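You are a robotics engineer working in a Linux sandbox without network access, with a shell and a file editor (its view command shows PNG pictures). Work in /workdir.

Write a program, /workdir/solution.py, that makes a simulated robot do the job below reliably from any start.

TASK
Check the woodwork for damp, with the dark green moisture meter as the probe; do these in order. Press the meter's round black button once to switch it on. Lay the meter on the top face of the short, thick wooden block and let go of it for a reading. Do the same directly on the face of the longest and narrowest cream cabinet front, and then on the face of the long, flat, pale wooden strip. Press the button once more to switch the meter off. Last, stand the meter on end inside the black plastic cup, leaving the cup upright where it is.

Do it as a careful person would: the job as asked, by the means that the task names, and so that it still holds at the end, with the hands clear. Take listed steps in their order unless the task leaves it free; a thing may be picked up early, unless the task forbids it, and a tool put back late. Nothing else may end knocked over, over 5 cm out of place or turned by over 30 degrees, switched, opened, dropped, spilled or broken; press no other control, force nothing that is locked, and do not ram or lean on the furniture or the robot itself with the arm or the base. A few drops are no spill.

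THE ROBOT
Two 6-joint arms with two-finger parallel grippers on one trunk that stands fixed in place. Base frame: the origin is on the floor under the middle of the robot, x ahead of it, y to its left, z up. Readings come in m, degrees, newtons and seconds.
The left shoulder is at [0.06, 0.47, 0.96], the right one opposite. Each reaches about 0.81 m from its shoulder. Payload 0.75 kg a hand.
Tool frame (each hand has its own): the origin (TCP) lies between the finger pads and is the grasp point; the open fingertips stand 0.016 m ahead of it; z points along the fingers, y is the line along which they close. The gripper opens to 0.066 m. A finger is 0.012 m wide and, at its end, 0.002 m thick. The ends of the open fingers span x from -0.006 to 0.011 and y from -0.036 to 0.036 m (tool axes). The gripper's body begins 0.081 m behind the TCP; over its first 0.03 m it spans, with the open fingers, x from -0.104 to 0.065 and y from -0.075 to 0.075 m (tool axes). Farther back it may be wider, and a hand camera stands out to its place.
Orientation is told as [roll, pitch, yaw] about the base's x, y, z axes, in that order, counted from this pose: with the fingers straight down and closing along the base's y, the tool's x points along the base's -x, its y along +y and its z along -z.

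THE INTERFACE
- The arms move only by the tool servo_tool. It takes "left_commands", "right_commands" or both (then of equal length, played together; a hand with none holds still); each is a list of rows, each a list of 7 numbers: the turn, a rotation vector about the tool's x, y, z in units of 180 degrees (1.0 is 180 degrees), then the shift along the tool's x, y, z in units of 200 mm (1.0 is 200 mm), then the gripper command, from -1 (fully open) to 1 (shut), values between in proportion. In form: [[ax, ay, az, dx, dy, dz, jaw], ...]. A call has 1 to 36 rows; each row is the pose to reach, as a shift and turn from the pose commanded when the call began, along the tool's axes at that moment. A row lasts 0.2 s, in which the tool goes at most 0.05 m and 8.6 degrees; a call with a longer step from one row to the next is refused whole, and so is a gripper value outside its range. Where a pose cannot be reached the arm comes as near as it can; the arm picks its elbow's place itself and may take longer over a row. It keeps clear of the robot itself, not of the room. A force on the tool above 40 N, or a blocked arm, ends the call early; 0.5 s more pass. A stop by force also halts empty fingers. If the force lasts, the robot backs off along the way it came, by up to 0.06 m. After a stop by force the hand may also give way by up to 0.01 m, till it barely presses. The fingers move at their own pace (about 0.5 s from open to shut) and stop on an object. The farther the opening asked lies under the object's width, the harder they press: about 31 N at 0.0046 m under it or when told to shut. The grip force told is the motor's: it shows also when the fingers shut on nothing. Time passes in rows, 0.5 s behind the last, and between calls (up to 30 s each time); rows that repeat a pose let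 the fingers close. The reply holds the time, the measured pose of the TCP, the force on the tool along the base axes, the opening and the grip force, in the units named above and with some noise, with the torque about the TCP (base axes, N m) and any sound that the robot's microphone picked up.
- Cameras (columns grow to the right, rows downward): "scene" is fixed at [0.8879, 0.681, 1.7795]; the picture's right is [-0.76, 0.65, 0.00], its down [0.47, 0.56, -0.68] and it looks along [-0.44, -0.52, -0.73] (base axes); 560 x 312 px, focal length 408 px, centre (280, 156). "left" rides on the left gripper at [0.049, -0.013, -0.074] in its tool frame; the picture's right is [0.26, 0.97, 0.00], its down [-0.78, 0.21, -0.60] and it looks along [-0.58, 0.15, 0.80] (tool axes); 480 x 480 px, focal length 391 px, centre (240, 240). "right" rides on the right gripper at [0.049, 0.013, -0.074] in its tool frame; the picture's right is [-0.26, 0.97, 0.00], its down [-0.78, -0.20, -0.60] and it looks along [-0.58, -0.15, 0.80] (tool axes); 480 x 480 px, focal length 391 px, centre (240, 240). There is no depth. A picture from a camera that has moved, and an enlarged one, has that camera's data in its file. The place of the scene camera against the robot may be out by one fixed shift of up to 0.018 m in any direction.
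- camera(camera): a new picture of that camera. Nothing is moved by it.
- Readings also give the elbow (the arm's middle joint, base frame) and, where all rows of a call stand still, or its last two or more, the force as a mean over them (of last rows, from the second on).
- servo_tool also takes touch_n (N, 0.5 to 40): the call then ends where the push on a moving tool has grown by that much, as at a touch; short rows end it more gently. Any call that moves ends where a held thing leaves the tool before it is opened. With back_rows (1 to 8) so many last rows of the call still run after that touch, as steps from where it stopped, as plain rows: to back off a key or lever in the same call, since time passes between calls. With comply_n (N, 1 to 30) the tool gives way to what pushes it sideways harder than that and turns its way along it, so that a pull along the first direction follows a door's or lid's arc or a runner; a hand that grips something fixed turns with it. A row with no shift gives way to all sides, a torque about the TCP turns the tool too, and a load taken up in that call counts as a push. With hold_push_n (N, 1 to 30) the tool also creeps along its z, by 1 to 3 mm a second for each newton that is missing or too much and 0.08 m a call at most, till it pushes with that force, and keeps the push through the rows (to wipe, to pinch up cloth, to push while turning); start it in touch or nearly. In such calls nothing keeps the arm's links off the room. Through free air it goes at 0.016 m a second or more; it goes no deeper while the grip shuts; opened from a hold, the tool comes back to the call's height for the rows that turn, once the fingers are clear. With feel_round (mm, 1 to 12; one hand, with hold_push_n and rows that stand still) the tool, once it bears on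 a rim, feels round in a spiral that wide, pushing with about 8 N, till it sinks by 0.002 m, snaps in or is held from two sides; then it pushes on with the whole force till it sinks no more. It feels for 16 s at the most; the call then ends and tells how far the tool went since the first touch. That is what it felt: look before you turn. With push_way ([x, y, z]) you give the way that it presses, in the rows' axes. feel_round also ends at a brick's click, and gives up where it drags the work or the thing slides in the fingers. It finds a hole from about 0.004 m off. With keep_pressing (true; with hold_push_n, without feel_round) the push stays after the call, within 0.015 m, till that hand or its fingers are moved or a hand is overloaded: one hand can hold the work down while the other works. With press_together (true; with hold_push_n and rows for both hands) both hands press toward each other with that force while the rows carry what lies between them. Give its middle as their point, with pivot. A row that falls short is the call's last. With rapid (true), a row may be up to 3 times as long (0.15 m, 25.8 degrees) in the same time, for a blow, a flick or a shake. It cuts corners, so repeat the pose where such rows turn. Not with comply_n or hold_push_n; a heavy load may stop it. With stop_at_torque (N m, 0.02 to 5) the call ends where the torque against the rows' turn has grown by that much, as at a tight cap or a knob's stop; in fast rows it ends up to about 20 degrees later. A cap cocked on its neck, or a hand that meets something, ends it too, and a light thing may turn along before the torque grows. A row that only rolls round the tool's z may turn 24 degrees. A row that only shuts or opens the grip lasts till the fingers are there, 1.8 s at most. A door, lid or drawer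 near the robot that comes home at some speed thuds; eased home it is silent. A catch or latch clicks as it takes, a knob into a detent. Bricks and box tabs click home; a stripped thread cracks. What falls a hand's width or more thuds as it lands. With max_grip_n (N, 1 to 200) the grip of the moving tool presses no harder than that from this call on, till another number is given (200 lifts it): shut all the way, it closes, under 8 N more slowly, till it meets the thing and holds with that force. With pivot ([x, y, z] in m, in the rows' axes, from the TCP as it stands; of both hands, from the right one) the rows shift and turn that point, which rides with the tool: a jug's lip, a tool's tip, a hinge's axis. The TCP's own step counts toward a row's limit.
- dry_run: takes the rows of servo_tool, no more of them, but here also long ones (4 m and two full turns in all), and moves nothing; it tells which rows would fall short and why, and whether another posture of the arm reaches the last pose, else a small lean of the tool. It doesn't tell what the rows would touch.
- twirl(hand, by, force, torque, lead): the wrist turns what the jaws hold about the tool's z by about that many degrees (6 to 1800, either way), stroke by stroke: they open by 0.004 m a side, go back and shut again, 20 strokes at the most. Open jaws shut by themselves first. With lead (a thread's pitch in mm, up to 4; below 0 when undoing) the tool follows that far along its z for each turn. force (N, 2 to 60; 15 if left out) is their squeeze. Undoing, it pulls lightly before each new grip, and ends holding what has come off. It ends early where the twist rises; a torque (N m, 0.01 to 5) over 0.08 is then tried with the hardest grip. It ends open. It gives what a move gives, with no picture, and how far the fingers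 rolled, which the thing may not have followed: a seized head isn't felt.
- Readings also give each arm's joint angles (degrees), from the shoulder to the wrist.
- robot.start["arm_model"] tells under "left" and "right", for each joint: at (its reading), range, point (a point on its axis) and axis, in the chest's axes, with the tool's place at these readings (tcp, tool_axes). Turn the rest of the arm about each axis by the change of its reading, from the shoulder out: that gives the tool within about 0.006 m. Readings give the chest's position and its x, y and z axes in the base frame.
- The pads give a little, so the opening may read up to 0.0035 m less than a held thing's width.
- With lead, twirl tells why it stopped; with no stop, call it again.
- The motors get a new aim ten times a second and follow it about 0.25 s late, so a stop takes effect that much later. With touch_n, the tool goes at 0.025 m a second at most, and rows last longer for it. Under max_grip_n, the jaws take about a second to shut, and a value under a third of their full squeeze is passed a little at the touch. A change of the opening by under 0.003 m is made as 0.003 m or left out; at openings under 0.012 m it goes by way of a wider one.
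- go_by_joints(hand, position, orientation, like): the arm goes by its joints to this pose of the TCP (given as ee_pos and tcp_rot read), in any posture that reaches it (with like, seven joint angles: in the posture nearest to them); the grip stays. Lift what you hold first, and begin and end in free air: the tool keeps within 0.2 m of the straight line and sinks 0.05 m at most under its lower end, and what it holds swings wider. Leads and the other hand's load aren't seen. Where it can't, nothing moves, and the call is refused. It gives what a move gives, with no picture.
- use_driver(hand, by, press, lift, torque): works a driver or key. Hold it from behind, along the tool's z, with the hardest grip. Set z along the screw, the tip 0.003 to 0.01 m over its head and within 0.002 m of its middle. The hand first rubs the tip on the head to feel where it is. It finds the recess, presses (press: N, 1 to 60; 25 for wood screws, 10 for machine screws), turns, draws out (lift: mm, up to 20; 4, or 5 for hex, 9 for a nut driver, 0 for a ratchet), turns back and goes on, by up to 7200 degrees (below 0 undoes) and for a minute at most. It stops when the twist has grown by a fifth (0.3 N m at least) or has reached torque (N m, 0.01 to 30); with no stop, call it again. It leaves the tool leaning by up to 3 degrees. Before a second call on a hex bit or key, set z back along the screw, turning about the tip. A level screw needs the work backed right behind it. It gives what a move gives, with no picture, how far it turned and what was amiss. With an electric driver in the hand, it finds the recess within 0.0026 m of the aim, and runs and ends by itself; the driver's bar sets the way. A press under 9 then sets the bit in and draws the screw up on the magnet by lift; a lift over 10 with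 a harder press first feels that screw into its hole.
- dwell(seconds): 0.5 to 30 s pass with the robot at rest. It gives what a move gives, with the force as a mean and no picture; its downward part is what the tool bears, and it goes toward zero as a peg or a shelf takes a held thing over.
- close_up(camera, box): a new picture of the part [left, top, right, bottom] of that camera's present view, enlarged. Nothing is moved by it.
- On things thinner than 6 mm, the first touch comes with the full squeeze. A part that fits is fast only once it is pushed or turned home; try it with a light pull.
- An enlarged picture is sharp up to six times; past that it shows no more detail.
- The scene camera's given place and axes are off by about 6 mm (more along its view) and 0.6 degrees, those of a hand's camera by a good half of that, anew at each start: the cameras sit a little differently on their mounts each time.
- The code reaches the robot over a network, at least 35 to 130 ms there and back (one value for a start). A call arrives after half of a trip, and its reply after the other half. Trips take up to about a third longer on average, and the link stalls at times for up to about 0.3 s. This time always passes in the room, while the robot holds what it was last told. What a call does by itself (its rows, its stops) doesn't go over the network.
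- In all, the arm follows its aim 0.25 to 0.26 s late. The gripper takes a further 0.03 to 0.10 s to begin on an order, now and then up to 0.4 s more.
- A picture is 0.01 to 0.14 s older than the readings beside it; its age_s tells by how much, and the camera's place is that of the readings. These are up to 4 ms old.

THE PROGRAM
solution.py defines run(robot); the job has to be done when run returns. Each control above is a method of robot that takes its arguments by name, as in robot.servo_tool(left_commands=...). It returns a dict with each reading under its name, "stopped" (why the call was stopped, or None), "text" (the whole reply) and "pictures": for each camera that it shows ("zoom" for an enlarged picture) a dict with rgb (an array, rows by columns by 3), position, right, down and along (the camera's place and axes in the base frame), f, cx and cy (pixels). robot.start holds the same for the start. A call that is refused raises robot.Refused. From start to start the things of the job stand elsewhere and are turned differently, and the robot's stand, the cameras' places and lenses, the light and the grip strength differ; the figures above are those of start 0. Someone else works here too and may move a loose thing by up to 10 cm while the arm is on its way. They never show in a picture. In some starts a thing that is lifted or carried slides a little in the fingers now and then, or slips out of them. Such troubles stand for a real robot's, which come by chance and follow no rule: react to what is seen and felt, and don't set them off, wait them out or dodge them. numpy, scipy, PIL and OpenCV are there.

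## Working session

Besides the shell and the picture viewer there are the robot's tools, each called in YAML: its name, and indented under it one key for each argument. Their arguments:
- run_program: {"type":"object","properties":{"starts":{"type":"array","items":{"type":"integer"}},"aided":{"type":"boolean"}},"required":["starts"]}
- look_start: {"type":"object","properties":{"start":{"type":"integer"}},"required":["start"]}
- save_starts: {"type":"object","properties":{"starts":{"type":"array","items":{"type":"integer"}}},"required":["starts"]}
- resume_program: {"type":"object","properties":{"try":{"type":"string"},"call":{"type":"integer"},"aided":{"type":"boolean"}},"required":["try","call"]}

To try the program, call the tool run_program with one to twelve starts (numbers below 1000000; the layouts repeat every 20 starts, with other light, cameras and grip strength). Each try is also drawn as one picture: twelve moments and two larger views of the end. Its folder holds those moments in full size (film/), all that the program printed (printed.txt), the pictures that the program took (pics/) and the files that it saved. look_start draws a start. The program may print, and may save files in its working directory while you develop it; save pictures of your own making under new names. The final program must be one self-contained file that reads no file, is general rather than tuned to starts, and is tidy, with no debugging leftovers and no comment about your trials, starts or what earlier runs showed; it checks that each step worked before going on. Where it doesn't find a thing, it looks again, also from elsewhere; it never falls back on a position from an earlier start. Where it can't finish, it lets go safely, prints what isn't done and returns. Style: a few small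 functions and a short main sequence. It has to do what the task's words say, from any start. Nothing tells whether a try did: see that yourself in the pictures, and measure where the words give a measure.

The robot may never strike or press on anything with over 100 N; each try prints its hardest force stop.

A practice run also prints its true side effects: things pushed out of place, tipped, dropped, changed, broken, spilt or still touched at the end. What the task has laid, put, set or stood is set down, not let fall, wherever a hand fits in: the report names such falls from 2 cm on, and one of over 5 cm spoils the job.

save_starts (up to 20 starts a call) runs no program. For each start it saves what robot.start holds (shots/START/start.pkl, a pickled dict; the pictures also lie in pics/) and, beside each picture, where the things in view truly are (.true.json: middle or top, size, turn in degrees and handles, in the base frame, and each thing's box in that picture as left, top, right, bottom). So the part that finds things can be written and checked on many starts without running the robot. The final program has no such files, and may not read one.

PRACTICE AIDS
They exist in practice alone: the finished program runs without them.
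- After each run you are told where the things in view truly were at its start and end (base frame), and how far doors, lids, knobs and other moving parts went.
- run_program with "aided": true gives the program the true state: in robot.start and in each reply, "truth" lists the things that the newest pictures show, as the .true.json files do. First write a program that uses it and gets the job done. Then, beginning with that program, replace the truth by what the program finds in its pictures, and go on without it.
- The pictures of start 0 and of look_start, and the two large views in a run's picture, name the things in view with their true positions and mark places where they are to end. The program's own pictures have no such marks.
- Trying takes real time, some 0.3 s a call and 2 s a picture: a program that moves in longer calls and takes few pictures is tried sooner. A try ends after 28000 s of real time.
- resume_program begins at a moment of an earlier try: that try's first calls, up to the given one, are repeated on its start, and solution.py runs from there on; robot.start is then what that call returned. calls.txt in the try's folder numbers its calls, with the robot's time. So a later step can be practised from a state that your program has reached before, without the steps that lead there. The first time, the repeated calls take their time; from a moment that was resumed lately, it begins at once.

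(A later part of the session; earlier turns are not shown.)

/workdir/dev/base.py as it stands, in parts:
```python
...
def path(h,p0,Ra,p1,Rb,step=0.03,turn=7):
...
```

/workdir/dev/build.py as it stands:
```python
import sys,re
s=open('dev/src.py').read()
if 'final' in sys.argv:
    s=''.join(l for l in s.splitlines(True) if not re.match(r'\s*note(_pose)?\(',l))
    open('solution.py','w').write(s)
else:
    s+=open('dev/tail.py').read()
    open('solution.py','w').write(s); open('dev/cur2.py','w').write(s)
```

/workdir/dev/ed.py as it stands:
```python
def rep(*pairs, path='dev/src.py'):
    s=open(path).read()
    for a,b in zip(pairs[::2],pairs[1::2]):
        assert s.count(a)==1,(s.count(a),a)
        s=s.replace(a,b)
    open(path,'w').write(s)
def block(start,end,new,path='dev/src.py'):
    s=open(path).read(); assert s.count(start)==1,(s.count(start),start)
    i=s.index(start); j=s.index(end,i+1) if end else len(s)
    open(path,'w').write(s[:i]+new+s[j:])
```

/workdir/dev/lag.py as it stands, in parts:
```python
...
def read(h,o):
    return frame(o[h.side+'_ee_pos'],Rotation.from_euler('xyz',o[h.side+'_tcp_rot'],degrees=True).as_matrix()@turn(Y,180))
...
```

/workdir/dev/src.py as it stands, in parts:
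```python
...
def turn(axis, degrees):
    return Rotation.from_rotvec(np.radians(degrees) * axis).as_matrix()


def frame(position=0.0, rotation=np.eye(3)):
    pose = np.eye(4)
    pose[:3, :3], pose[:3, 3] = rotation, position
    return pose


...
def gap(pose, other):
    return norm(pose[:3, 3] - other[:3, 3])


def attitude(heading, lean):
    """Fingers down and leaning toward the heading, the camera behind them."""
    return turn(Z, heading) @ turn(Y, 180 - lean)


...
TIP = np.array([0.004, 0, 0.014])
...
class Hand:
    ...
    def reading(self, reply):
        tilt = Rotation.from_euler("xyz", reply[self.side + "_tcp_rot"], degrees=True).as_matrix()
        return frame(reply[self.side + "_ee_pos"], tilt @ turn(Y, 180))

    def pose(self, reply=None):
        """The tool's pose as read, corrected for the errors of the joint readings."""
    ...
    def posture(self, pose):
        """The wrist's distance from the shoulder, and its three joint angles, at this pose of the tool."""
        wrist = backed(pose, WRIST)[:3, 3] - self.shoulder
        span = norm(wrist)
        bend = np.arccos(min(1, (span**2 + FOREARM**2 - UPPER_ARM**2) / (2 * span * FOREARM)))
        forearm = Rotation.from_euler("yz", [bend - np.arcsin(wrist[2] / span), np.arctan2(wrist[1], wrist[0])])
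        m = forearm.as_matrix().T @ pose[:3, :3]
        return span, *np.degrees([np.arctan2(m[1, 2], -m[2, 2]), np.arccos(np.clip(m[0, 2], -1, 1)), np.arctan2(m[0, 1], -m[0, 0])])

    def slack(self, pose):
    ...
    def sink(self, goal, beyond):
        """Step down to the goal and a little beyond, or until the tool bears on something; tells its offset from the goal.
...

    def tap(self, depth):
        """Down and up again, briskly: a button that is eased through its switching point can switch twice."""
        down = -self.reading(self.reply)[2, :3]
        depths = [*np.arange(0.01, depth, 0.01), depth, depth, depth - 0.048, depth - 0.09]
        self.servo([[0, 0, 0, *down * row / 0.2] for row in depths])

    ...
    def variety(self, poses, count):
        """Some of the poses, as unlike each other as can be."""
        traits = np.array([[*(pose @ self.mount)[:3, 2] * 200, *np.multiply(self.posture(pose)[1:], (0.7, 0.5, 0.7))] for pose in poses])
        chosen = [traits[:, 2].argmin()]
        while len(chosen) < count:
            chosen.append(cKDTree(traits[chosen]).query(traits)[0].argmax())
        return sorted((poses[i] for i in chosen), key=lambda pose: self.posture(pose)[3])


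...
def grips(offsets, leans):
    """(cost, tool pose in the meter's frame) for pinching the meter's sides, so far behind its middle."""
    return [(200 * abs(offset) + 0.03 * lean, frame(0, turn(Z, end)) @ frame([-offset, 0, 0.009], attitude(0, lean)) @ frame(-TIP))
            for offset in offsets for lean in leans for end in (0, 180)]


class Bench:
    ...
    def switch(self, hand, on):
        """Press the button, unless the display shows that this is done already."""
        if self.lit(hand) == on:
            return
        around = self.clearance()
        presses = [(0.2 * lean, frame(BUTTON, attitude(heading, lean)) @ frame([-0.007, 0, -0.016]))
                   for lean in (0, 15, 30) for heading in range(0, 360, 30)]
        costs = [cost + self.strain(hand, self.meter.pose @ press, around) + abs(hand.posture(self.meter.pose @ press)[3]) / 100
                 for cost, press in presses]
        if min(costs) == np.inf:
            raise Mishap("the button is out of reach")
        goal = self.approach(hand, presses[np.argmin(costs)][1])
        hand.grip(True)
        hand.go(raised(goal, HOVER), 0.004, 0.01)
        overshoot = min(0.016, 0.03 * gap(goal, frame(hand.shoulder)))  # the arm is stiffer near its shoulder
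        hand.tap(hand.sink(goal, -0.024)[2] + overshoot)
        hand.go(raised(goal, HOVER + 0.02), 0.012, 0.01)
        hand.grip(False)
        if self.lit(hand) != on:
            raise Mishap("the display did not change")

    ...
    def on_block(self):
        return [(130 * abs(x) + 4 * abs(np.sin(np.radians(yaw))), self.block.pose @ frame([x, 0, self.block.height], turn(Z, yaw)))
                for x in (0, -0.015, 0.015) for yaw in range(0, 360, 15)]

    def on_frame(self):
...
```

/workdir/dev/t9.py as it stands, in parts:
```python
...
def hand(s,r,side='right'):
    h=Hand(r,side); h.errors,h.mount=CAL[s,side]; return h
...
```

run_program:
  starts: [166,180,219,71,74,77]
  aided: true

```text
start 166: the program ran to its end; ended at 987 s after 652 calls; force stops 0; side effects: none; picture: runs/036_start166/film.png
truly, at the start (base frame, m): moisture meter button middle [0.394, -0.344, 0.889], slid to -0.0 (shut 0.0, open 0.004); moisture meter middle [0.404, -0.354, 0.871], turned -136.0 degrees; glued corner block middle [0.723, -0.318, 0.877], turned 152.0 degrees; narrow cabinet front middle [0.405, 0.128, 0.848], turned 88.0 degrees; maple stile middle [0.418, -0.02, 0.859], turned 89.0 degrees; black plastic cup middle [0.555, -0.229, 0.887], turned 90.0 degrees; right hinge arm middle [0.316, -0.389, 0.89], turned to -0.0 degrees (shut 0.0, open 80.0)
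truly, at the end (base frame, m): moisture meter button middle [0.373, -0.351, 0.889], slid to -0.0 (shut 0.0, open 0.004); moisture meter middle [0.383, -0.361, 0.871], turned -135.0 degrees; glued corner block middle [0.723, -0.318, 0.877], turned 152.0 degrees; narrow cabinet front middle [0.405, 0.128, 0.848], turned 88.0 degrees; maple stile middle [0.418, -0.02, 0.859], turned 89.0 degrees; black plastic cup middle [0.555, -0.229, 0.887], turned 90.0 degrees; right hinge arm middle [0.316, -0.389, 0.89], turned to -0.0 degrees (shut 0.0, open 80.0); hinged cabinet front middle [0.553, -0.585, 0.85], turned 91.0 degrees; short cabinet front middle [0.471, 0.042, 0.829], turned 89.0 degrees
truly, parts that move: moisture meter button slides from 0 (shut) to 4 (open) mm: -0 at the start, -0 to -0 on the way, -0 at the end; right hinge arm turns from 0 (shut) to 80 (open) degrees: -0 at the start, -0 to -0 on the way, -0 at the end
0.35 0 [ 0.386 -0.362  0.869] {0: 'oooooooooooooooooooo', 1: 'oooooooooooooooooooo', 2: 'oooooooooooooooooooo'}

start 180: the program ran to its end; ended at 964 s after 652 calls; force stops 0; side effects: none; picture: runs/036_start180/film.png
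truly, at the start (base frame, m): moisture meter button middle [0.445, -0.248, 0.889], slid to -0.0 (shut 0.0, open 0.004); moisture meter middle [0.457, -0.256, 0.871], turned -123.0 degrees; glued corner block middle [0.682, -0.27, 0.877], turned -12.0 degrees; narrow cabinet front middle [0.405, 0.228, 0.848], turned 88.0 degrees; maple stile middle [0.418, 0.08, 0.859], turned 89.0 degrees; black plastic cup middle [0.555, -0.129, 0.887], turned 90.0 degrees; right hinge arm middle [0.316, -0.289, 0.89], turned to -0.0 degrees (shut 0.0, open 80.0); short cabinet front middle [0.471, 0.142, 0.829], turned 89.0 degrees
truly, at the end (base frame, m): moisture meter button middle [0.396, -0.292, 0.889], slid to -0.0 (shut 0.0, open 0.004); moisture meter middle [0.411, -0.295, 0.871], turned -102.0 degrees; glued corner block middle [0.682, -0.27, 0.877], turned -12.0 degrees; narrow cabinet front middle [0.405, 0.228, 0.848], turned 88.0 degrees; maple stile middle [0.418, 0.08, 0.859], turned 89.0 degrees; black plastic cup middle [0.555, -0.129, 0.887], turned 90.0 degrees; right hinge arm middle [0.316, -0.289, 0.89], turned to -0.0 degrees (shut 0.0, open 80.0); hinged cabinet front middle [0.553, -0.485, 0.85], turned 91.0 degrees; left hinge arm middle [0.32, -0.67, 0.89], turned to -0.0 degrees (shut 0.0, open 80.0)
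truly, parts that move: moisture meter button slides from 0 (shut) to 4 (open) mm: -0 at the start, -0 to -0 on the way, -0 at the end; right hinge arm turns from 0 (shut) to 80 (open) degrees: -0 at the start, -0 to -0 on the way, -0 at the end; left hinge arm turns from 0 (shut) to 80 (open) degrees: -0 at the start, -0 to -0 on the way, -0 at the end
0.39 0 [ 0.407 -0.294  0.871] {0: 'oooooooooooooooooooo', 1: 'oooooooooooooooooooo', 2: 'oooooooooooooooooooo'}

start 219: the program ran to its end; ended at 974 s after 654 calls; force stops 0; side effects: none; picture: runs/036_start219/film.png
truly, at the start (base frame, m): moisture meter button middle [0.522, -0.256, 0.889], slid to -0.0 (shut 0.0, open 0.004); moisture meter middle [0.536, -0.256, 0.871], turned -90.0 degrees; glued corner block middle [0.754, -0.274, 0.877], turned -171.0 degrees; narrow cabinet front middle [0.405, 0.228, 0.848], turned 88.0 degrees; maple stile middle [0.418, 0.08, 0.859], turned 89.0 degrees; black plastic cup middle [0.555, -0.129, 0.887], turned 90.0 degrees; right hinge arm middle [0.316, -0.289, 0.89], turned to -0.0 degrees (shut 0.0, open 80.0); short cabinet front middle [0.471, 0.142, 0.829], turned 89.0 degrees
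truly, at the end (base frame, m): moisture meter button middle [0.431, -0.304, 0.889], slid to -0.0 (shut 0.0, open 0.004); moisture meter middle [0.446, -0.303, 0.871], turned -88.0 degrees; glued corner block middle [0.754, -0.274, 0.877], turned -171.0 degrees; narrow cabinet front middle [0.405, 0.228, 0.848], turned 88.0 degrees; maple stile middle [0.418, 0.08, 0.859], turned 89.0 degrees; black plastic cup middle [0.555, -0.129, 0.887], turned 90.0 degrees; right hinge arm middle [0.316, -0.289, 0.89], turned to -0.0 degrees (shut 0.0, open 80.0); hinged cabinet front middle [0.553, -0.485, 0.85], turned 91.0 degrees; left hinge arm middle [0.32, -0.67, 0.89], turned to -0.0 degrees (shut 0.0, open 80.0)
truly, parts that move: moisture meter button slides from 0 (shut) to 4 (open) mm: -0 at the start, -0 to -0 on the way, -0 at the end; right hinge arm turns from 0 (shut) to 80 (open) degrees: -0 at the start, -0 to -0 on the way, -0 at the end; left hinge arm turns from 0 (shut) to 80 (open) degrees: -0 at the start, -0 to -0 on the way, -0 at the end
0.42 0 [ 0.45  -0.302  0.867] {0: 'oooooooooooooooooooo', 1: 'oooooooooooooooooooo', 2: 'oooooooooooooooooooo'}

start 71: the program ran to its end; ended at 1038 s after 672 calls; force stops 8, the hardest at 40 N; side effects: none; picture: runs/036_start71/film.png
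truly, at the start (base frame, m): moisture meter button middle [0.523, -0.384, 0.889], slid to -0.0 (shut 0.0, open 0.004); moisture meter middle [0.513, -0.395, 0.871], turned 137.0 degrees; glued corner block middle [0.683, -0.363, 0.877], turned 167.0 degrees; narrow cabinet front middle [0.405, 0.078, 0.848], turned 88.0 degrees; maple stile middle [0.418, -0.07, 0.859], turned 89.0 degrees; black plastic cup middle [0.555, -0.279, 0.887], turned 90.0 degrees; right hinge arm middle [0.316, -0.439, 0.89], turned to -0.0 degrees (shut 0.0, open 80.0); hinged cabinet front middle [0.553, -0.635, 0.85], turned 91.0 degrees
truly, at the end (base frame, m): moisture meter button middle [0.407, -0.414, 0.889], slid to -0.0 (shut 0.0, open 0.004); moisture meter middle [0.4, -0.427, 0.871], turned 150.0 degrees; glued corner block middle [0.683, -0.363, 0.877], turned 167.0 degrees; narrow cabinet front middle [0.405, 0.078, 0.848], turned 88.0 degrees; maple stile middle [0.418, -0.07, 0.859], turned 89.0 degrees; black plastic cup middle [0.555, -0.279, 0.887], turned 90.0 degrees; right hinge arm middle [0.316, -0.439, 0.89], turned to -0.0 degrees (shut 0.0, open 80.0); hinged cabinet front middle [0.553, -0.635, 0.85], turned 91.0 degrees; plain cabinet front middle [0.526, -0.655, 0.829], turned 89.0 degrees; left hinge arm middle [0.32, -0.82, 0.89], turned to -0.0 degrees (shut 0.0, open 80.0); short cabinet front middle [0.471, -0.008, 0.829], turned 89.0 degrees
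truly, parts that move: moisture meter button slides from 0 (shut) to 4 (open) mm: -0 at the start, -0 to 3.9 on the way, -0 at the end; right hinge arm turns from 0 (shut) to 80 (open) degrees: -0 at the start, -0 to -0 on the way, -0 at the end; left hinge arm turns from 0 (shut) to 80 (open) degrees: -0 at the start, -0 to -0 on the way, -0 at the end
0.36 0 [ 0.399 -0.427  0.871] {0: 'ooo!ooooooooooooooooo', 1: 'ooo!o!oooo!ooooo!ooooooo', 2: 'oooo!oo!o!ooooooooooooo'}

start 74: the program ran to its end; ended at 973 s after 650 calls; force stops 1, the hardest at 40 N; side effects: none; picture: runs/036_start74/film.png
truly, at the start (base frame, m): moisture meter button middle [0.419, -0.344, 0.889], slid to -0.0 (shut 0.0, open 0.004); moisture meter middle [0.411, -0.332, 0.871], turned 34.0 degrees; glued corner block middle [0.654, -0.351, 0.877], turned -153.0 degrees; narrow cabinet front middle [0.405, 0.128, 0.848], turned 88.0 degrees; maple stile middle [0.418, -0.02, 0.859], turned 89.0 degrees; black plastic cup middle [0.555, -0.229, 0.887], turned 90.0 degrees; right hinge arm middle [0.316, -0.389, 0.89], turned to -0.0 degrees (shut 0.0, open 80.0)
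truly, at the end (base frame, m): moisture meter button middle [0.375, -0.362, 0.889], slid to -0.0 (shut 0.0, open 0.004); moisture meter middle [0.37, -0.349, 0.871], turned 19.0 degrees; glued corner block middle [0.654, -0.351, 0.877], turned -153.0 degrees; narrow cabinet front middle [0.405, 0.128, 0.848], turned 88.0 degrees; maple stile middle [0.418, -0.02, 0.859], turned 89.0 degrees; black plastic cup middle [0.555, -0.229, 0.887], turned 90.0 degrees; right hinge arm middle [0.316, -0.389, 0.89], turned to -0.0 degrees (shut 0.0, open 80.0); hinged cabinet front middle [0.553, -0.585, 0.85], turned 91.0 degrees
truly, parts that move: moisture meter button slides from 0 (shut) to 4 (open) mm: -0 at the start, -0 to 3.9 on the way, -0 at the end; right hinge arm turns from 0 (shut) to 80 (open) degrees: -0 at the start, -0 to -0 on the way, -0 at the end; left hinge arm turns from 0 (shut) to 80 (open) degrees: -0 at the start, -0 to -0 on the way, -0 at the end
0.34 0 [ 0.368 -0.347  0.871] {0: 'oooooooooooooooooooo', 1: 'ooooooo-ooooooooooo!oo', 2: 'ooooooooooo-ooooooooo'}

start 77: the program ran to its end; ended at 1021 s after 659 calls; force stops 3, the hardest at 40 N; side effects: none; picture: runs/036_start77/film.png
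truly, at the start (base frame, m): moisture meter button middle [0.528, -0.28, 0.889], slid to -0.0 (shut 0.0, open 0.004); moisture meter middle [0.514, -0.277, 0.871], turned 78.0 degrees; glued corner block middle [0.704, -0.324, 0.877], turned -171.0 degrees; narrow cabinet front middle [0.455, 0.178, 0.848], turned 88.0 degrees; maple stile middle [0.468, 0.03, 0.859], turned 89.0 degrees; black plastic cup middle [0.605, -0.179, 0.887], turned 90.0 degrees; right hinge arm middle [0.366, -0.339, 0.89], turned to -0.0 degrees (shut 0.0, open 80.0); short cabinet front middle [0.521, 0.092, 0.829], turned 89.0 degrees
truly, at the end (base frame, m): moisture meter button middle [0.512, -0.294, 0.889], slid to -0.0 (shut 0.0, open 0.004); moisture meter middle [0.499, -0.288, 0.871], turned 67.0 degrees; glued corner block middle [0.704, -0.324, 0.877], turned -172.0 degrees; narrow cabinet front middle [0.455, 0.178, 0.848], turned 88.0 degrees; maple stile middle [0.468, 0.03, 0.859], turned 89.0 degrees; black plastic cup middle [0.605, -0.179, 0.887], turned 90.0 degrees; right hinge arm middle [0.366, -0.339, 0.89], turned to -0.0 degrees (shut 0.0, open 80.0); hinged cabinet front middle [0.603, -0.535, 0.85], turned 91.0 degrees; kitchen plan middle [0.774, -0.052, 0.83], its own corners [[0.922, -0.291, 0.82], [1.055, -0.045, 0.82], [0.626, 0.187, 0.847], [0.499, -0.059, 0.859]], 100% lying open; short cabinet front middle [0.521, 0.092, 0.829], turned 89.0 degrees
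truly, parts that move: moisture meter button slides from 0 (shut) to 4 (open) mm: -0 at the start, -0 to 3.7 on the way, -0 at the end; right hinge arm turns from 0 (shut) to 80 (open) degrees: -0 at the start, -0 to -0 on the way, -0 at the end; left hinge arm turns from 0 (shut) to 80 (open) degrees: -0 at the start, -0 to -0 on the way, -0 at the end
0.5 0 [ 0.499 -0.287  0.868] {0: 'ooooooooo!ooooooooooo', 1: 'oooo!ooooooooooo!ooooo', 2: 'oooooooooooooooooooo'}
```

```bash
cd /workdir; cp dev/src.py dev/src_033.py; cat dev/ed.py; python3 - <<'E'
import sys; sys.path.insert(0,'dev')
from ed import *
rep('''    def tap(self, depth):
        """Down and up again, briskly: a button that is eased through its switching point can switch twice."""
        down = -self.reading(self.reply)[2, :3]
        depths = [*np.arange(0.01, depth, 0.01), depth, depth, depth - 0.048, depth - 0.09]
''','''    def tap(self, distance):
        """Press a button so far below, briskly: one that is eased through its switching point can switch twice."""
        stroke = 0.03 * gap(self.pose(), frame(self.shoulder))  # the arm is stiffer near its shoulder
        down, depth = -self.reading(self.reply)[2, :3], distance + stroke
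        depths = [*np.arange(depth, 0.002, -stroke)[::-1], depth, depth - 0.048, depth - 0.09]
''')
rep('''        overshoot = min(0.016, 0.03 * gap(goal, frame(hand.shoulder)))  # the arm is stiffer near its shoulder
        hand.tap(hand.sink(goal, -0.024)[2] + overshoot)
''','''        hand.tap(hand.sink(goal, -0.024)[2])
''')
rep('''        return span, *np.degrees([np.arctan2(m[1, 2], -m[2, 2]), np.arccos(np.clip(m[0, 2], -1, 1)), np.arctan2(m[0, 1], -m[0, 0])])
''','''        roll, spin = np.arctan2(m[1, 2], -m[2, 2]), np.arctan2(m[0, 1], -m[0, 0])
        return span, *np.degrees([roll, np.arccos(np.clip(m[0, 2], -1, 1)), spin])
''')
rep('''        traits = np.array([[*(pose @ self.mount)[:3, 2] * 200, *np.multiply(self.posture(pose)[1:], (0.7, 0.5, 0.7))] for pose in poses])
''','''        traits = np.array([[*(pose @ self.mount)[:3, 2], *self.posture(pose)[1:]] for pose in poses])
        traits *= 200, 200, 200, 0.7, 0.5, 0.7
''')
rep('''    return [(200 * abs(offset) + 0.03 * lean, frame(0, turn(Z, end)) @ frame([-offset, 0, 0.009], attitude(0, lean)) @ frame(-TIP))
''','''    return [(200 * abs(offset) + 0.03 * lean,
             frame(0, turn(Z, end)) @ frame([-offset, 0, 0.009], attitude(0, lean)) @ frame(-TIP))
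''')
rep('''        return [(130 * abs(x) + 4 * abs(np.sin(np.radians(yaw))), self.block.pose @ frame([x, 0, self.block.height], turn(Z, yaw)))
''','''        return [(130 * abs(x) + 4 * abs(np.sin(np.radians(yaw))),
                 self.block.pose @ frame([x, 0, self.block.height], turn(Z, yaw)))
''')
E
python3 dev/build.py final; awk 'length>120' solution.py | wc -l;  awk 'length>130' solution.py; wc -l solution.py; grep -n "note" solution.py; python3 -c "import ast;ast.parse(open('solution.py').read())"
```

```text
def rep(*pairs, path='dev/src.py'):
    s=open(path).read()
    for a,b in zip(pairs[::2],pairs[1::2]):
        assert s.count(a)==1,(s.count(a),a)
        s=s.replace(a,b)
    open(path,'w').write(s)
def block(start,end,new,path='dev/src.py'):
    s=open(path).read(); assert s.count(start)==1,(s.count(start),start)
    i=s.index(start); j=s.index(end,i+1) if end else len(s)
    open(path,'w').write(s[:i]+new+s[j:])
21
982 solution.py
```

```bash
cd /workdir; cat > dev/lint.py <<'E'
import ast,re,collections
src=open('solution.py').read(); t=ast.parse(src)
loads=collections.Counter(n.id for n in ast.walk(t) if isinstance(n,ast.Name) and isinstance(n.ctx,ast.Load))
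attrs=collections.Counter(n.attr for n in ast.walk(t) if isinstance(n,ast.Attribute) and isinstance(n.ctx,ast.Load))
for n in ast.walk(t):
    if isinstance(n,(ast.FunctionDef,ast.ClassDef)) and not n.name.startswith('__') and n.name!='run' and not loads[n.name] and not attrs[n.name]: print('unused def',n.name)
    if isinstance(n,ast.Attribute) and isinstance(n.ctx,ast.Store) and not attrs[n.attr]: print('unused attr',n.attr)
    if isinstance(n,ast.FunctionDef):
        st={m.id for m in ast.walk(n) if isinstance(m,ast.Name) and isinstance(m.ctx,ast.Store)}|{a.arg for a in n.args.args}
        ld={m.id for m in ast.walk(n) if isinstance(m,ast.Name) and isinstance(m.ctx,ast.Load)}
        for x in st-ld-{'_','self'}: print('unused in',n.name,x)
for n in t.body:
    if isinstance(n,ast.Assign):
        for m in ast.walk(n):
            if isinstance(m,ast.Name) and isinstance(m.ctx,ast.Store) and not loads[m.id]: print('unused global',m.id)
    if isinstance(n,(ast.Import,ast.ImportFrom)):
        for a in n.names:
            if not loads[a.asname or a.name]: print('unused import',a.name)
print(sorted(((n.end_lineno-n.lineno+1,n.name) for n in ast.walk(t) if isinstance(n,ast.FunctionDef)),reverse=True)[:8])
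E
python3 dev/lint.py; cp solution.py dev/final_037.py
```

```text
unused in run name
[(24, 'edges'), (23, 'calibrate'), (22, 'search_lines'), (22, 'search'), (20, 'fit'), (19, 'switch'), (19, 'locate'), (18, 'run')]
```

run_program:
  starts: [240,241,242,243,244,245,246,247,248,249,250,251]

```text
start 240: the program ran to its end; ended at 483 s after 272 calls; force stops 0; side effects: none; picture: runs/037_start240/film.png
truly, at the start (base frame, m): moisture meter button middle [0.445, -0.248, 0.889], slid to -0.0 (shut 0.0, open 0.004); moisture meter middle [0.457, -0.256, 0.871], turned -123.0 degrees; glued corner block middle [0.682, -0.27, 0.877], turned -12.0 degrees; narrow cabinet front middle [0.405, 0.228, 0.848], turned 88.0 degrees; maple stile middle [0.418, 0.08, 0.859], turned 89.0 degrees; black plastic cup middle [0.555, -0.129, 0.887], turned 90.0 degrees; right hinge arm middle [0.316, -0.289, 0.89], turned to -0.0 degrees (shut 0.0, open 80.0); short cabinet front middle [0.471, 0.142, 0.829], turned 89.0 degrees
truly, at the end (base frame, m): moisture meter button middle [0.541, -0.127, 0.917], slid to -0.0 (shut 0.0, open 0.004); moisture meter middle [0.559, -0.127, 0.903], turned 90.0 degrees; glued corner block middle [0.682, -0.27, 0.877], turned -12.0 degrees; narrow cabinet front middle [0.405, 0.228, 0.848], turned 88.0 degrees; maple stile middle [0.418, 0.08, 0.859], turned 89.0 degrees; black plastic cup middle [0.558, -0.127, 0.887], turned 91.0 degrees; right hinge arm middle [0.316, -0.289, 0.89], turned to -0.0 degrees (shut 0.0, open 80.0); left hinge arm middle [0.32, -0.67, 0.89], turned to -0.0 degrees (shut 0.0, open 80.0); plain cabinet front middle [0.526, -0.505, 0.829], turned 89.0 degrees; hinged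 cabinet front middle [0.553, -0.485, 0.85], turned 91.0 degrees
truly, parts that move: moisture meter button slides from 0 (shut) to 4 (open) mm: -0 at the start, -0 to -0 on the way, -0 at the end; right hinge arm turns from 0 (shut) to 80 (open) degrees: -0 at the start, -0 to -0 on the way, -0 at the end; left hinge arm turns from 0 (shut) to 80 (open) degrees: -0 at the start, -0 to -0 on the way, -0 at the end

start 241: the program ran to its end; ended at 548 s after 320 calls; force stops 0; side effects: none; picture: runs/037_start241/film.png
truly, at the start (base frame, m): moisture meter button middle [0.409, -0.375, 0.889], slid to -0.0 (shut 0.0, open 0.004); moisture meter middle [0.423, -0.377, 0.871], turned -97.0 degrees; glued corner block middle [0.681, -0.377, 0.877], turned -21.0 degrees; narrow cabinet front middle [0.405, 0.078, 0.848], turned 88.0 degrees; maple stile middle [0.418, -0.07, 0.859], turned 89.0 degrees; black plastic cup middle [0.555, -0.279, 0.887], turned 90.0 degrees; right hinge arm middle [0.316, -0.439, 0.89], turned to -0.0 degrees (shut 0.0, open 80.0); hinged cabinet front middle [0.553, -0.635, 0.85], turned 91.0 degrees
truly, at the end (base frame, m): moisture meter button middle [0.544, -0.294, 0.917], slid to -0.0 (shut 0.0, open 0.004); moisture meter middle [0.553, -0.278, 0.903], turned 150.0 degrees; glued corner block middle [0.681, -0.377, 0.877], turned -21.0 degrees; narrow cabinet front middle [0.405, 0.078, 0.848], turned 88.0 degrees; maple stile middle [0.418, -0.071, 0.859], turned 89.0 degrees; black plastic cup middle [0.553, -0.278, 0.887], turned 90.0 degrees; right hinge arm middle [0.316, -0.439, 0.89], turned to -0.0 degrees (shut 0.0, open 80.0); left hinge arm middle [0.32, -0.82, 0.89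], turned to -0.0 degrees (shut 0.0, open 80.0)
truly, parts that move: moisture meter button slides from 0 (shut) to 4 (open) mm: -0 at the start, -0 to -0 on the way, -0 at the end; right hinge arm turns from 0 (shut) to 80 (open) degrees: -0 at the start, -0 to -0 on the way, -0 at the end; left hinge arm turns from 0 (shut) to 80 (open) degrees: -0 at the start, -0 to -0 on the way, -0 at the end

start 242: the program ran to its end; ended at 448 s after 270 calls; force stops 0; side effects: none; picture: runs/037_start242/film.png
truly, at the start (base frame, m): moisture meter button middle [0.598, -0.352, 0.889], slid to -0.0 (shut 0.0, open 0.004); moisture meter middle [0.584, -0.352, 0.871], turned 89.0 degrees; glued corner block middle [0.731, -0.353, 0.877], turned -73.0 degrees; narrow cabinet front middle [0.405, 0.128, 0.848], turned 88.0 degrees; maple stile middle [0.418, -0.02, 0.859], turned 89.0 degrees; black plastic cup middle [0.555, -0.229, 0.887], turned 90.0 degrees; right hinge arm middle [0.316, -0.389, 0.89], turned to -0.0 degrees (shut 0.0, open 80.0); short cabinet front middle [0.471, 0.042, 0.829], turned 89.0 degrees; hinged cabinet front middle [0.553, -0.585, 0.85], turned 91.0 degrees
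truly, at the end (base frame, m): moisture meter button middle [0.54, -0.221, 0.889], slid to -0.0 (shut 0.0, open 0.004); moisture meter middle [0.554, -0.233, 0.903], turned -130.0 degrees; glued corner block middle [0.731, -0.353, 0.877], turned -73.0 degrees; narrow cabinet front middle [0.405, 0.128, 0.848], turned 88.0 degrees; maple stile middle [0.418, -0.02, 0.859], turned 89.0 degrees; black plastic cup middle [0.554, -0.233, 0.887], turned 90.0 degrees; right hinge arm middle [0.316, -0.389, 0.89], turned to -0.0 degrees (shut 0.0, open 80.0); left hinge arm middle [0.32, -0.77, 0.89], turned to -0.0 degrees (shut 0.0, open 80.0); hinged cabinet front middle [0.553, -0.585, 0.85], turned 91.0 degrees; plain cabinet front middle [0.526, -0.605, 0.829], turned 89.0 degrees
truly, parts that move: moisture meter button slides from 0 (shut) to 4 (open) mm: -0 at the start, -0 to -0 on the way, -0 at the end; right hinge arm turns from 0 (shut) to 80 (open) degrees: -0 at the start, -0 to -0 on the way, -0 at the end; left hinge arm turns from 0 (shut) to 80 (open) degrees: -0 at the start, -0 to -0 on the way, -0 at the end

start 243: the program ran to its end; ended at 464 s after 271 calls; force stops 0; side effects: none; picture: runs/037_start243/film.png
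truly, at the start (base frame, m): moisture meter button middle [0.606, -0.287, 0.889], slid to -0.0 (shut 0.0, open 0.004); moisture meter middle [0.62, -0.289, 0.871], turned -97.0 degrees; glued corner block middle [0.73, -0.3, 0.877], turned -94.0 degrees; narrow cabinet front middle [0.455, 0.178, 0.848], turned 88.0 degrees; maple stile middle [0.468, 0.031, 0.859], turned 89.0 degrees; black plastic cup middle [0.605, -0.178, 0.887], turned 90.0 degrees; right hinge arm middle [0.367, -0.339, 0.89], turned to -0.0 degrees (shut 0.0, open 80.0)
truly, at the end (base frame, m): moisture meter button middle [0.594, -0.194, 0.917], slid to -0.0 (shut 0.0, open 0.004); moisture meter middle [0.603, -0.179, 0.903], turned 150.0 degrees; glued corner block middle [0.73, -0.3, 0.877], turned -94.0 degrees; narrow cabinet front middle [0.455, 0.178, 0.848], turned 88.0 degrees; maple stile middle [0.468, 0.031, 0.859], turned 89.0 degrees; black plastic cup middle [0.603, -0.178, 0.887], turned 91.0 degrees; right hinge arm middle [0.367, -0.339, 0.89], turned to -0.0 degrees (shut 0.0, open 80.0); left hinge arm middle [0.371, -0.72, 0.89], turned to -0.0 degrees (shut 0.0, open 80.0)
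truly, parts that move: moisture meter button slides from 0 (shut) to 4 (open) mm: -0 at the start, -0 to -0 on the way, -0 at the end; right hinge arm turns from 0 (shut) to 80 (open) degrees: -0 at the start, -0 to -0 on the way, -0 at the end; left hinge arm turns from 0 (shut) to 80 (open) degrees: -0 at the start, -0 to -0 on the way, -0 at the end

start 244: the program ran to its end; ended at 459 s after 278 calls; force stops 1, the hardest at 40 N; side effects: none; picture: runs/037_start244/film.png
truly, at the start (base frame, m): moisture meter button middle [0.595, -0.361, 0.889], slid to -0.0 (shut 0.0, open 0.004); moisture meter middle [0.582, -0.356, 0.871], turned 69.0 degrees; glued corner block middle [0.727, -0.327, 0.877], turned 4.0 degrees; narrow cabinet front middle [0.405, 0.128, 0.848], turned 88.0 degrees; maple stile middle [0.418, -0.02, 0.859], turned 89.0 degrees; black plastic cup middle [0.555, -0.229, 0.887], turned 90.0 degrees; right hinge arm middle [0.316, -0.389, 0.89], turned to -0.0 degrees (shut 0.0, open 80.0); hinged cabinet front middle [0.553, -0.585, 0.85], turned 91.0 degrees
truly, at the end (base frame, m): moisture meter button middle [0.541, -0.225, 0.889], slid to -0.0 (shut 0.0, open 0.004); moisture meter middle [0.559, -0.228, 0.903], turned -100.0 degrees; glued corner block middle [0.727, -0.327, 0.877], turned 4.0 degrees; narrow cabinet front middle [0.405, 0.128, 0.848], turned 88.0 degrees; maple stile middle [0.418, -0.02, 0.859], turned 89.0 degrees; black plastic cup middle [0.559, -0.228, 0.887], turned 89.0 degrees; right hinge arm middle [0.316, -0.389, 0.89], turned to -0.0 degrees (shut 0.0, open 80.0); left hinge arm middle [0.32, -0.77, 0.89], turned to -0.0 degrees (shut 0.0, open 80.0);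 hinged cabinet front middle [0.553, -0.585, 0.85], turned 91.0 degrees; plain cabinet front middle [0.526, -0.605, 0.829], turned 89.0 degrees
truly, parts that move: moisture meter button slides from 0 (shut) to 4 (open) mm: -0 at the start, -0 to 1.2 on the way, -0 at the end; right hinge arm turns from 0 (shut) to 80 (open) degrees: -0 at the start, -0 to -0 on the way, -0 at the end; left hinge arm turns from 0 (shut) to 80 (open) degrees: -0 at the start, -0 to -0 on the way, -0 at the end

start 245: the program ran to its end; ended at 457 s after 268 calls; force stops 2, the hardest at 40 N; side effects: none; picture: runs/037_start245/film.png
truly, at the start (base frame, m): moisture meter button middle [0.443, -0.235, 0.889], slid to -0.0 (shut 0.0, open 0.004); moisture meter middle [0.456, -0.229, 0.871], turned -65.0 degrees; glued corner block middle [0.663, -0.247, 0.877], turned 124.0 degrees; narrow cabinet front middle [0.455, 0.228, 0.848], turned 88.0 degrees; maple stile middle [0.468, 0.08, 0.859], turned 89.0 degrees; black plastic cup middle [0.605, -0.129, 0.887], turned 90.0 degrees; right hinge arm middle [0.366, -0.289, 0.89], turned to -0.0 degrees (shut 0.0, open 80.0); short cabinet front middle [0.521, 0.142, 0.829], turned 89.0 degrees
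truly, at the end (base frame, m): moisture meter button middle [0.587, -0.13, 0.917], slid to -0.0 (shut 0.0, open 0.004); moisture meter middle [0.605, -0.13, 0.903], turned 90.0 degrees; glued corner block middle [0.663, -0.247, 0.877], turned 124.0 degrees; narrow cabinet front middle [0.455, 0.228, 0.848], turned 88.0 degrees; maple stile middle [0.468, 0.08, 0.859], turned 89.0 degrees; black plastic cup middle [0.605, -0.13, 0.887], turned 90.0 degrees; right hinge arm middle [0.366, -0.289, 0.89], turned to -0.0 degrees (shut 0.0, open 80.0); left hinge arm middle [0.37, -0.67, 0.89], turned to -0.0 degrees (shut 0.0, open 80.0)
truly, parts that move: moisture meter button slides from 0 (shut) to 4 (open) mm: -0 at the start, -0 to -0 on the way, -0 at the end; right hinge arm turns from 0 (shut) to 80 (open) degrees: -0 at the start, -0 to -0 on the way, -0 at the end; left hinge arm turns from 0 (shut) to 80 (open) degrees: -0 at the start, -0 to -0 on the way, -0 at the end

start 246: the program ran to its end; ended at 499 s after 289 calls; force stops 0; side effects: none; picture: runs/037_start246/film.png
truly, at the start (base frame, m): moisture meter button middle [0.394, -0.344, 0.889], slid to -0.0 (shut 0.0, open 0.004); moisture meter middle [0.404, -0.354, 0.871], turned -136.0 degrees; glued corner block middle [0.723, -0.318, 0.877], turned 152.0 degrees; narrow cabinet front middle [0.405, 0.128, 0.848], turned 88.0 degrees; maple stile middle [0.418, -0.02, 0.859], turned 89.0 degrees; black plastic cup middle [0.555, -0.229, 0.887], turned 90.0 degrees; right hinge arm middle [0.316, -0.389, 0.89], turned to -0.0 degrees (shut 0.0, open 80.0)
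truly, at the end (base frame, m): moisture meter button middle [0.543, -0.245, 0.917], slid to -0.0 (shut 0.0, open 0.004); moisture meter middle [0.552, -0.23, 0.903], turned 150.0 degrees; glued corner block middle [0.723, -0.318, 0.877], turned 152.0 degrees; narrow cabinet front middle [0.405, 0.128, 0.848], turned 88.0 degrees; maple stile middle [0.418, -0.02, 0.859], turned 89.0 degrees; black plastic cup middle [0.552, -0.229, 0.887], turned 90.0 degrees; right hinge arm middle [0.316, -0.389, 0.89], turned to -0.0 degrees (shut 0.0, open 80.0); left hinge arm middle [0.32, -0.77, 0.89], turned to -0.0 degrees (shut 0.0, open 80.0); hinged cabinet front middle [0.553, -0.585, 0.85], turned 91.0 degrees; plain cabinet front middle [0.526, -0.605, 0.829], turned 89.0 degrees
truly, parts that move: moisture meter button slides from 0 (shut) to 4 (open) mm: -0 at the start, -0 to -0 on the way, -0 at the end; right hinge arm turns from 0 (shut) to 80 (open) degrees: -0 at the start, -0 to -0 on the way, -0 at the end; left hinge arm turns from 0 (shut) to 80 (open) degrees: -0 at the start, -0 to -0 on the way, -0 at the end

start 247: the program ran to its end; ended at 465 s after 268 calls; force stops 0; side effects: none; picture: runs/037_start247/film.png
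truly, at the start (base frame, m): moisture meter button middle [0.465, -0.21, 0.889], slid to -0.0 (shut 0.0, open 0.004); moisture meter middle [0.466, -0.225, 0.871], turned -176.0 degrees; glued corner block middle [0.646, -0.255, 0.877], turned 87.0 degrees; narrow cabinet front middle [0.405, 0.228, 0.848], turned 88.0 degrees; maple stile middle [0.418, 0.081, 0.859], turned 89.0 degrees; black plastic cup middle [0.555, -0.128, 0.887], turned 90.0 degrees; right hinge arm middle [0.317, -0.289, 0.89], turned to -0.0 degrees (shut 0.0, open 80.0); short cabinet front middle [0.471, 0.142, 0.829], turned 89.0 degrees
truly, at the end (base frame, m): moisture meter button middle [0.536, -0.127, 0.889], slid to -0.0 (shut 0.0, open 0.004); moisture meter middle [0.554, -0.13, 0.903], turned -99.0 degrees; glued corner block middle [0.646, -0.255, 0.877], turned 87.0 degrees; narrow cabinet front middle [0.405, 0.228, 0.848], turned 88.0 degrees; maple stile middle [0.418, 0.081, 0.859], turned 89.0 degrees; black plastic cup middle [0.554, -0.13, 0.887], turned 90.0 degrees; right hinge arm middle [0.317, -0.289, 0.89], turned to -0.0 degrees (shut 0.0, open 80.0); left hinge arm middle [0.321, -0.67, 0.89], turned to -0.0 degrees (shut 0.0, open 80.0); plain cabinet front middle [0.526, -0.505, 0.829], turned 89.0 degrees; hinged cabinet front middle [0.553, -0.485, 0.85], turned 91.0 degrees
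truly, parts that move: moisture meter button slides from 0 (shut) to 4 (open) mm: -0 at the start, -0 to 0.3 on the way, -0 at the end; right hinge arm turns from 0 (shut) to 80 (open) degrees: -0 at the start, -0 to -0 on the way, -0 at the end; left hinge arm turns from 0 (shut) to 80 (open) degrees: -0 at the start, -0 to -0 on the way, -0 at the end

start 248: the program ran to its end; ended at 494 s after 287 calls; force stops 0; side effects: none; picture: runs/037_start248/film.png
truly, at the start (base frame, m): moisture meter button middle [0.399, -0.315, 0.89], slid to -0.0 (shut 0.0, open 0.004); moisture meter middle [0.39, -0.327, 0.873], turned 142.0 degrees; glued corner block middle [0.646, -0.375, 0.877], turned 161.0 degrees; narrow cabinet front middle [0.405, 0.128, 0.848], turned 88.0 degrees; maple stile middle [0.418, -0.02, 0.859], turned 89.0 degrees; black plastic cup middle [0.555, -0.229, 0.887], turned 90.0 degrees; right hinge arm middle [0.316, -0.389, 0.89], turned to -0.0 degrees (shut 0.0, open 80.0); hinged cabinet front middle [0.553, -0.585, 0.85], turned 91.0 degrees
truly, at the end (base frame, m): moisture meter button middle [0.544, -0.247, 0.917], slid to -0.0 (shut 0.0, open 0.004); moisture meter middle [0.553, -0.231, 0.903], turned 150.0 degrees; glued corner block middle [0.646, -0.375, 0.877], turned 161.0 degrees; narrow cabinet front middle [0.405, 0.128, 0.848], turned 88.0 degrees; maple stile middle [0.417, -0.019, 0.859], turned 89.0 degrees; black plastic cup middle [0.553, -0.231, 0.887], turned 91.0 degrees; right hinge arm middle [0.316, -0.389, 0.89], turned to -0.0 degrees (shut 0.0, open 80.0); left hinge arm middle [0.32, -0.77, 0.89], turned to -0.0 degrees (shut 0.0, open 80.0); hinged cabinet front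 middle [0.553, -0.585, 0.85], turned 91.0 degrees; plain cabinet front middle [0.526, -0.605, 0.829], turned 89.0 degrees
truly, parts that move: moisture meter button slides from 0 (shut) to 4 (open) mm: -0 at the start, -0 to -0 on the way, -0 at the end; right hinge arm turns from 0 (shut) to 80 (open) degrees: -0 at the start, -0 to -0 on the way, -0 at the end; left hinge arm turns from 0 (shut) to 80 (open) degrees: -0 at the start, -0 to -0 on the way, -0 at the end

start 249: the program ran to its end; ended at 454 s after 278 calls; force stops 0; side effects: none; picture: runs/037_start249/film.png
truly, at the start (base frame, m): moisture meter button middle [0.452, -0.257, 0.889], slid to -0.0 (shut 0.0, open 0.004); moisture meter middle [0.466, -0.253, 0.871], turned -72.0 degrees; glued corner block middle [0.695, -0.244, 0.877], turned 128.0 degrees; narrow cabinet front middle [0.405, 0.228, 0.848], turned 88.0 degrees; maple stile middle [0.418, 0.08, 0.859], turned 89.0 degrees; black plastic cup middle [0.555, -0.129, 0.887], turned 90.0 degrees; right hinge arm middle [0.316, -0.289, 0.89], turned to -0.0 degrees (shut 0.0, open 80.0); short cabinet front middle [0.471, 0.142, 0.829], turned 89.0 degrees
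truly, at the end (base frame, m): moisture meter button middle [0.541, -0.128, 0.917], slid to -0.0 (shut 0.0, open 0.004); moisture meter middle [0.559, -0.128, 0.903], turned 91.0 degrees; glued corner block middle [0.695, -0.244, 0.877], turned 128.0 degrees; narrow cabinet front middle [0.405, 0.228, 0.848], turned 88.0 degrees; maple stile middle [0.418, 0.08, 0.859], turned 89.0 degrees; black plastic cup middle [0.559, -0.128, 0.887], turned 91.0 degrees; right hinge arm middle [0.316, -0.289, 0.89], turned to -0.0 degrees (shut 0.0, open 80.0); left hinge arm middle [0.32, -0.67, 0.89], turned to -0.0 degrees (shut 0.0, open 80.0); plain cabinet front middle [0.526, -0.505, 0.829], turned 89.0 degrees; hinged cabinet front middle [0.553, -0.485, 0.85], turned 91.0 degrees
truly, parts that move: moisture meter button slides from 0 (shut) to 4 (open) mm: -0 at the start, -0 to -0 on the way, -0 at the end; right hinge arm turns from 0 (shut) to 80 (open) degrees: -0 at the start, -0 to -0 on the way, -0 at the end; left hinge arm turns from 0 (shut) to 80 (open) degrees: -0 at the start, -0 to -0 on the way, -0 at the end

start 250: the program ran to its end; ended at 480 s after 271 calls; force stops 0; side effects: none; picture: runs/037_start250/film.png
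truly, at the start (base frame, m): moisture meter button middle [0.438, -0.228, 0.889], slid to -0.0 (shut 0.0, open 0.004); moisture meter middle [0.452, -0.232, 0.871], turned -108.0 degrees; glued corner block middle [0.744, -0.269, 0.877], turned 25.0 degrees; narrow cabinet front middle [0.455, 0.228, 0.848], turned 88.0 degrees; maple stile middle [0.468, 0.08, 0.859], turned 89.0 degrees; black plastic cup middle [0.605, -0.129, 0.887], turned 90.0 degrees; right hinge arm middle [0.366, -0.289, 0.89], turned to -0.0 degrees (shut 0.0, open 80.0); short cabinet front middle [0.521, 0.142, 0.829], turned 89.0 degrees
truly, at the end (base frame, m): moisture meter button middle [0.587, -0.129, 0.917], slid to -0.0 (shut 0.0, open 0.004); moisture meter middle [0.605, -0.129, 0.903], turned 89.0 degrees; glued corner block middle [0.744, -0.269, 0.877], turned 25.0 degrees; narrow cabinet front middle [0.455, 0.228, 0.848], turned 88.0 degrees; maple stile middle [0.468, 0.08, 0.859], turned 89.0 degrees; black plastic cup middle [0.605, -0.13, 0.887], turned 89.0 degrees; right hinge arm middle [0.367, -0.289, 0.89], turned to -0.0 degrees (shut 0.0, open 80.0); left hinge arm middle [0.37, -0.67, 0.89], turned to -0.0 degrees (shut 0.0, open 80.0)
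truly, parts that move: moisture meter button slides from 0 (shut) to 4 (open) mm: -0 at the start, -0 to -0 on the way, -0 at the end; right hinge arm turns from 0 (shut) to 80 (open) degrees: -0 at the start, -0 to -0 on the way, -0 at the end; left hinge arm turns from 0 (shut) to 80 (open) degrees: -0 at the start, -0 to -0 on the way, -0 at the end

start 251: the program ran to its end; ended at 469 s after 270 calls; force stops 2, the hardest at 40 N; side effects: none; picture: runs/037_start251/film.png
truly, at the start (base frame, m): moisture meter button middle [0.523, -0.384, 0.889], slid to -0.0 (shut 0.0, open 0.004); moisture meter middle [0.513, -0.395, 0.871], turned 137.0 degrees; glued corner block middle [0.683, -0.363, 0.877], turned 167.0 degrees; narrow cabinet front middle [0.405, 0.078, 0.848], turned 88.0 degrees; maple stile middle [0.418, -0.069, 0.859], turned 89.0 degrees; black plastic cup middle [0.555, -0.278, 0.887], turned 90.0 degrees; right hinge arm middle [0.317, -0.439, 0.89], turned to -0.0 degrees (shut 0.0, open 80.0); hinged cabinet front middle [0.553, -0.635, 0.85], turned 91.0 degrees
truly, at the end (base frame, m): moisture meter button middle [0.546, -0.265, 0.889], slid to -0.0 (shut 0.0, open 0.004); moisture meter middle [0.554, -0.281, 0.903], turned -151.0 degrees; glued corner block middle [0.683, -0.363, 0.877], turned 167.0 degrees; narrow cabinet front middle [0.405, 0.078, 0.848], turned 88.0 degrees; maple stile middle [0.418, -0.069, 0.859], turned 89.0 degrees; black plastic cup middle [0.554, -0.281, 0.887], turned 89.0 degrees; right hinge arm middle [0.317, -0.439, 0.89], turned to -0.0 degrees (shut 0.0, open 80.0); left hinge arm middle [0.321, -0.82, 0.89], turned to -0.0 degrees (shut 0.0, open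 80.0)
truly, parts that move: moisture meter button slides from 0 (shut) to 4 (open) mm: -0 at the start, -0 to -0 on the way, -0 at the end; right hinge arm turns from 0 (shut) to 80 (open) degrees: -0 at the start, -0 to -0 on the way, -0 at the end; left hinge arm turns from 0 (shut) to 80 (open) degrees: -0 at the start, -0 to -0 on the way, -0 at the end
```

```bash
cd /workdir; ls runs/037_start240 runs/037_start240/film; ls runs/037_start240/pics | tr '\n' ' '; sed -n 50,104p runs/037_start240/calls.txt | tr '\n' ';'; wc -c runs/037_*/printed.txt; cat dev/mont.py; cat runs/037_start240/pics/$(ls runs/037_start240/pics | grep json | tail -1)
```

```text
runs/037_start240:
calls.txt
film
film.png
pics
printed.txt
solution.py

runs/037_start240/film:
00_0s.png
01_14s.png
02_36s.png
03_70s.png
04_94s.png
05_143s.png
06_169s.png
07_217s.png
08_277s.png
09_340s.png
10_399s.png
11_483s.png
000_left.json 000_left.png 000_right.json 000_right.png 000_scene.json 000_scene.png 001_scene.json 001_scene.png 005_scene.json 005_scene.png 009_left.json 009_left.png 013_left.json 013_left.png 016_left.json 016_left.png 020_left.json 020_left.png 024_left.json 024_left.png 028_left.json 028_left.png 031_left.json 031_left.png 034_scene.json 034_scene.png 038_right.json 038_right.png 042_right.json 042_right.png 045_right.json 045_right.png 049_right.json 049_right.png 053_right.json 053_right.png 057_right.json 057_right.png 060_right.json 060_right.png 064_right.json 064_right.png 068_right.json 068_right.png 079_right.json 079_right.png 081_right.json 081_right.png 085_right.json 085_right.png 088_right.json 088_right.png 104_right.json 104_right.png 123_right.json 123_right.png 127_right.json 127_right.png 130_right.json 130_right.png 144_right.json 144_right.png 160_right.json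 160_right.png 165_left.json 165_left.png 168_left.json 168_left.png 184_left.json 184_left.png 200_left.json 200_left.png 203_left.json 203_left.png 207_left.json 207_left.png 210_left.json 210_left.png 223_left.json 223_left.png 237_left.json 237_left.png 243_right.json 243_right.png 246_right.json 246_right.png 257_right.json 257_right.png 260_right.json 260_right.png 263_right.json 263_right.png 266_right.json 266_right.png 271_right.json 271_right.png 286_right.json 286_right.png 308_right.json 308_right.png 50 119.8 s dwell;51 119.9 s camera;52 127.0 s servo_tool;53 128.2 s dwell;54 128.3 s camera;55 131.0 s servo_tool;56 133.3 s servo_tool;57 134.7 s servo_tool;58 136.2 s servo_tool;59 138.0 s servo_tool;60 140.1 s servo_tool;61 142.6 s servo_tool;62 143.7 s dwell;63 143.8 s camera;64 145.2 s dwell;65 145.3 s camera;66 149.9 s servo_tool;67 151.0 s dwell;68 151.1 s camera;69 155.7 s servo_tool;70 156.8 s dwell;71 156.9 s camera;72 160.1 s servo_tool;73 160.9 s servo_tool;74 162.3 s servo_tool;75 163.8 s servo_tool;76 165.2 s servo_tool;77 166.3 s servo_tool;78 167.3 s servo_tool;79 169.2 s servo_tool;80 170.9 s servo_tool;81 171.9 s servo_tool;82 174.9 s servo_tool;83 175.9 s servo_tool;84 177.1 s dwell;85 177.2 s camera;86 181.2 s servo_tool;87 182.2 s servo_tool;88 183.2 s servo_tool;89 184.3 s servo_tool;90 185.3 s servo_tool;91 186.4 s servo_tool;92 187.4 s servo_tool;93 188.4 s servo_tool;94 189.5 s servo_tool;95 190.6 s servo_tool;96 192.4 s servo_tool;97 193.8 s servo_tool;98 195.1 s servo_tool;99 197.5 s servo_tool;100 200.1 s dwell;101 201.2 s dwell;102 201.4 s camera;103 206.6 s servo_tool;104 207.7 s dwell;0 runs/037_start240/printed.txt
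0 runs/037_start241/printed.txt
0 runs/037_start242/printed.txt
0 runs/037_start243/printed.txt
0 runs/037_start244/printed.txt
0 runs/037_start245/printed.txt
0 runs/037_start246/printed.txt
0 runs/037_start247/printed.txt
0 runs/037_start248/printed.txt
0 runs/037_start249/printed.txt
0 runs/037_start250/printed.txt
0 runs/037_start251/printed.txt
0 total
import cv2,numpy as np,sys
def mont(files,cols,out,scale=1.0,labels=None):
    ims=[cv2.imread(f) if isinstance(f,str) else f for f in files]
    ims=[cv2.resize(i,None,fx=scale,fy=scale,interpolation=cv2.INTER_AREA if scale<1 else cv2.INTER_CUBIC) for i in ims]
    h=max(i.shape[0] for i in ims);w=max(i.shape[1] for i in ims)
    rows=(len(ims)+cols-1)//cols
    M=np.zeros((rows*h,cols*w,3),np.uint8)
    for k,i in enumerate(ims):
        if labels: cv2.putText(i,str(labels[k]),(4,18),0,0.6,(0,255,255),2)
        M[k//cols*h:k//cols*h+i.shape[0],k%cols*w:k%cols*w+i.shape[1]]=i
    cv2.imwrite(out,M)
if __name__=='__main__':
    mont([f'shots/{s}/pics/000_scene.png' for s in range(10)],3,'dev/m0.png',labels=range(10))
    mont([f'shots/{s}/pics/000_scene.png' for s in range(10,20)],3,'dev/m1.png',labels=range(10,20))
{"position": [0.4541, -0.1301, 1.116], "right": [-0.0833, -0.9745, -0.2085], "down": [-0.9229, 0.1543, -0.3527], "along": [0.3759, 0.1631, -0.9122], "f": 390.7, "cx": 240.0, "cy": 240.0, "age_s": 0.049}
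```

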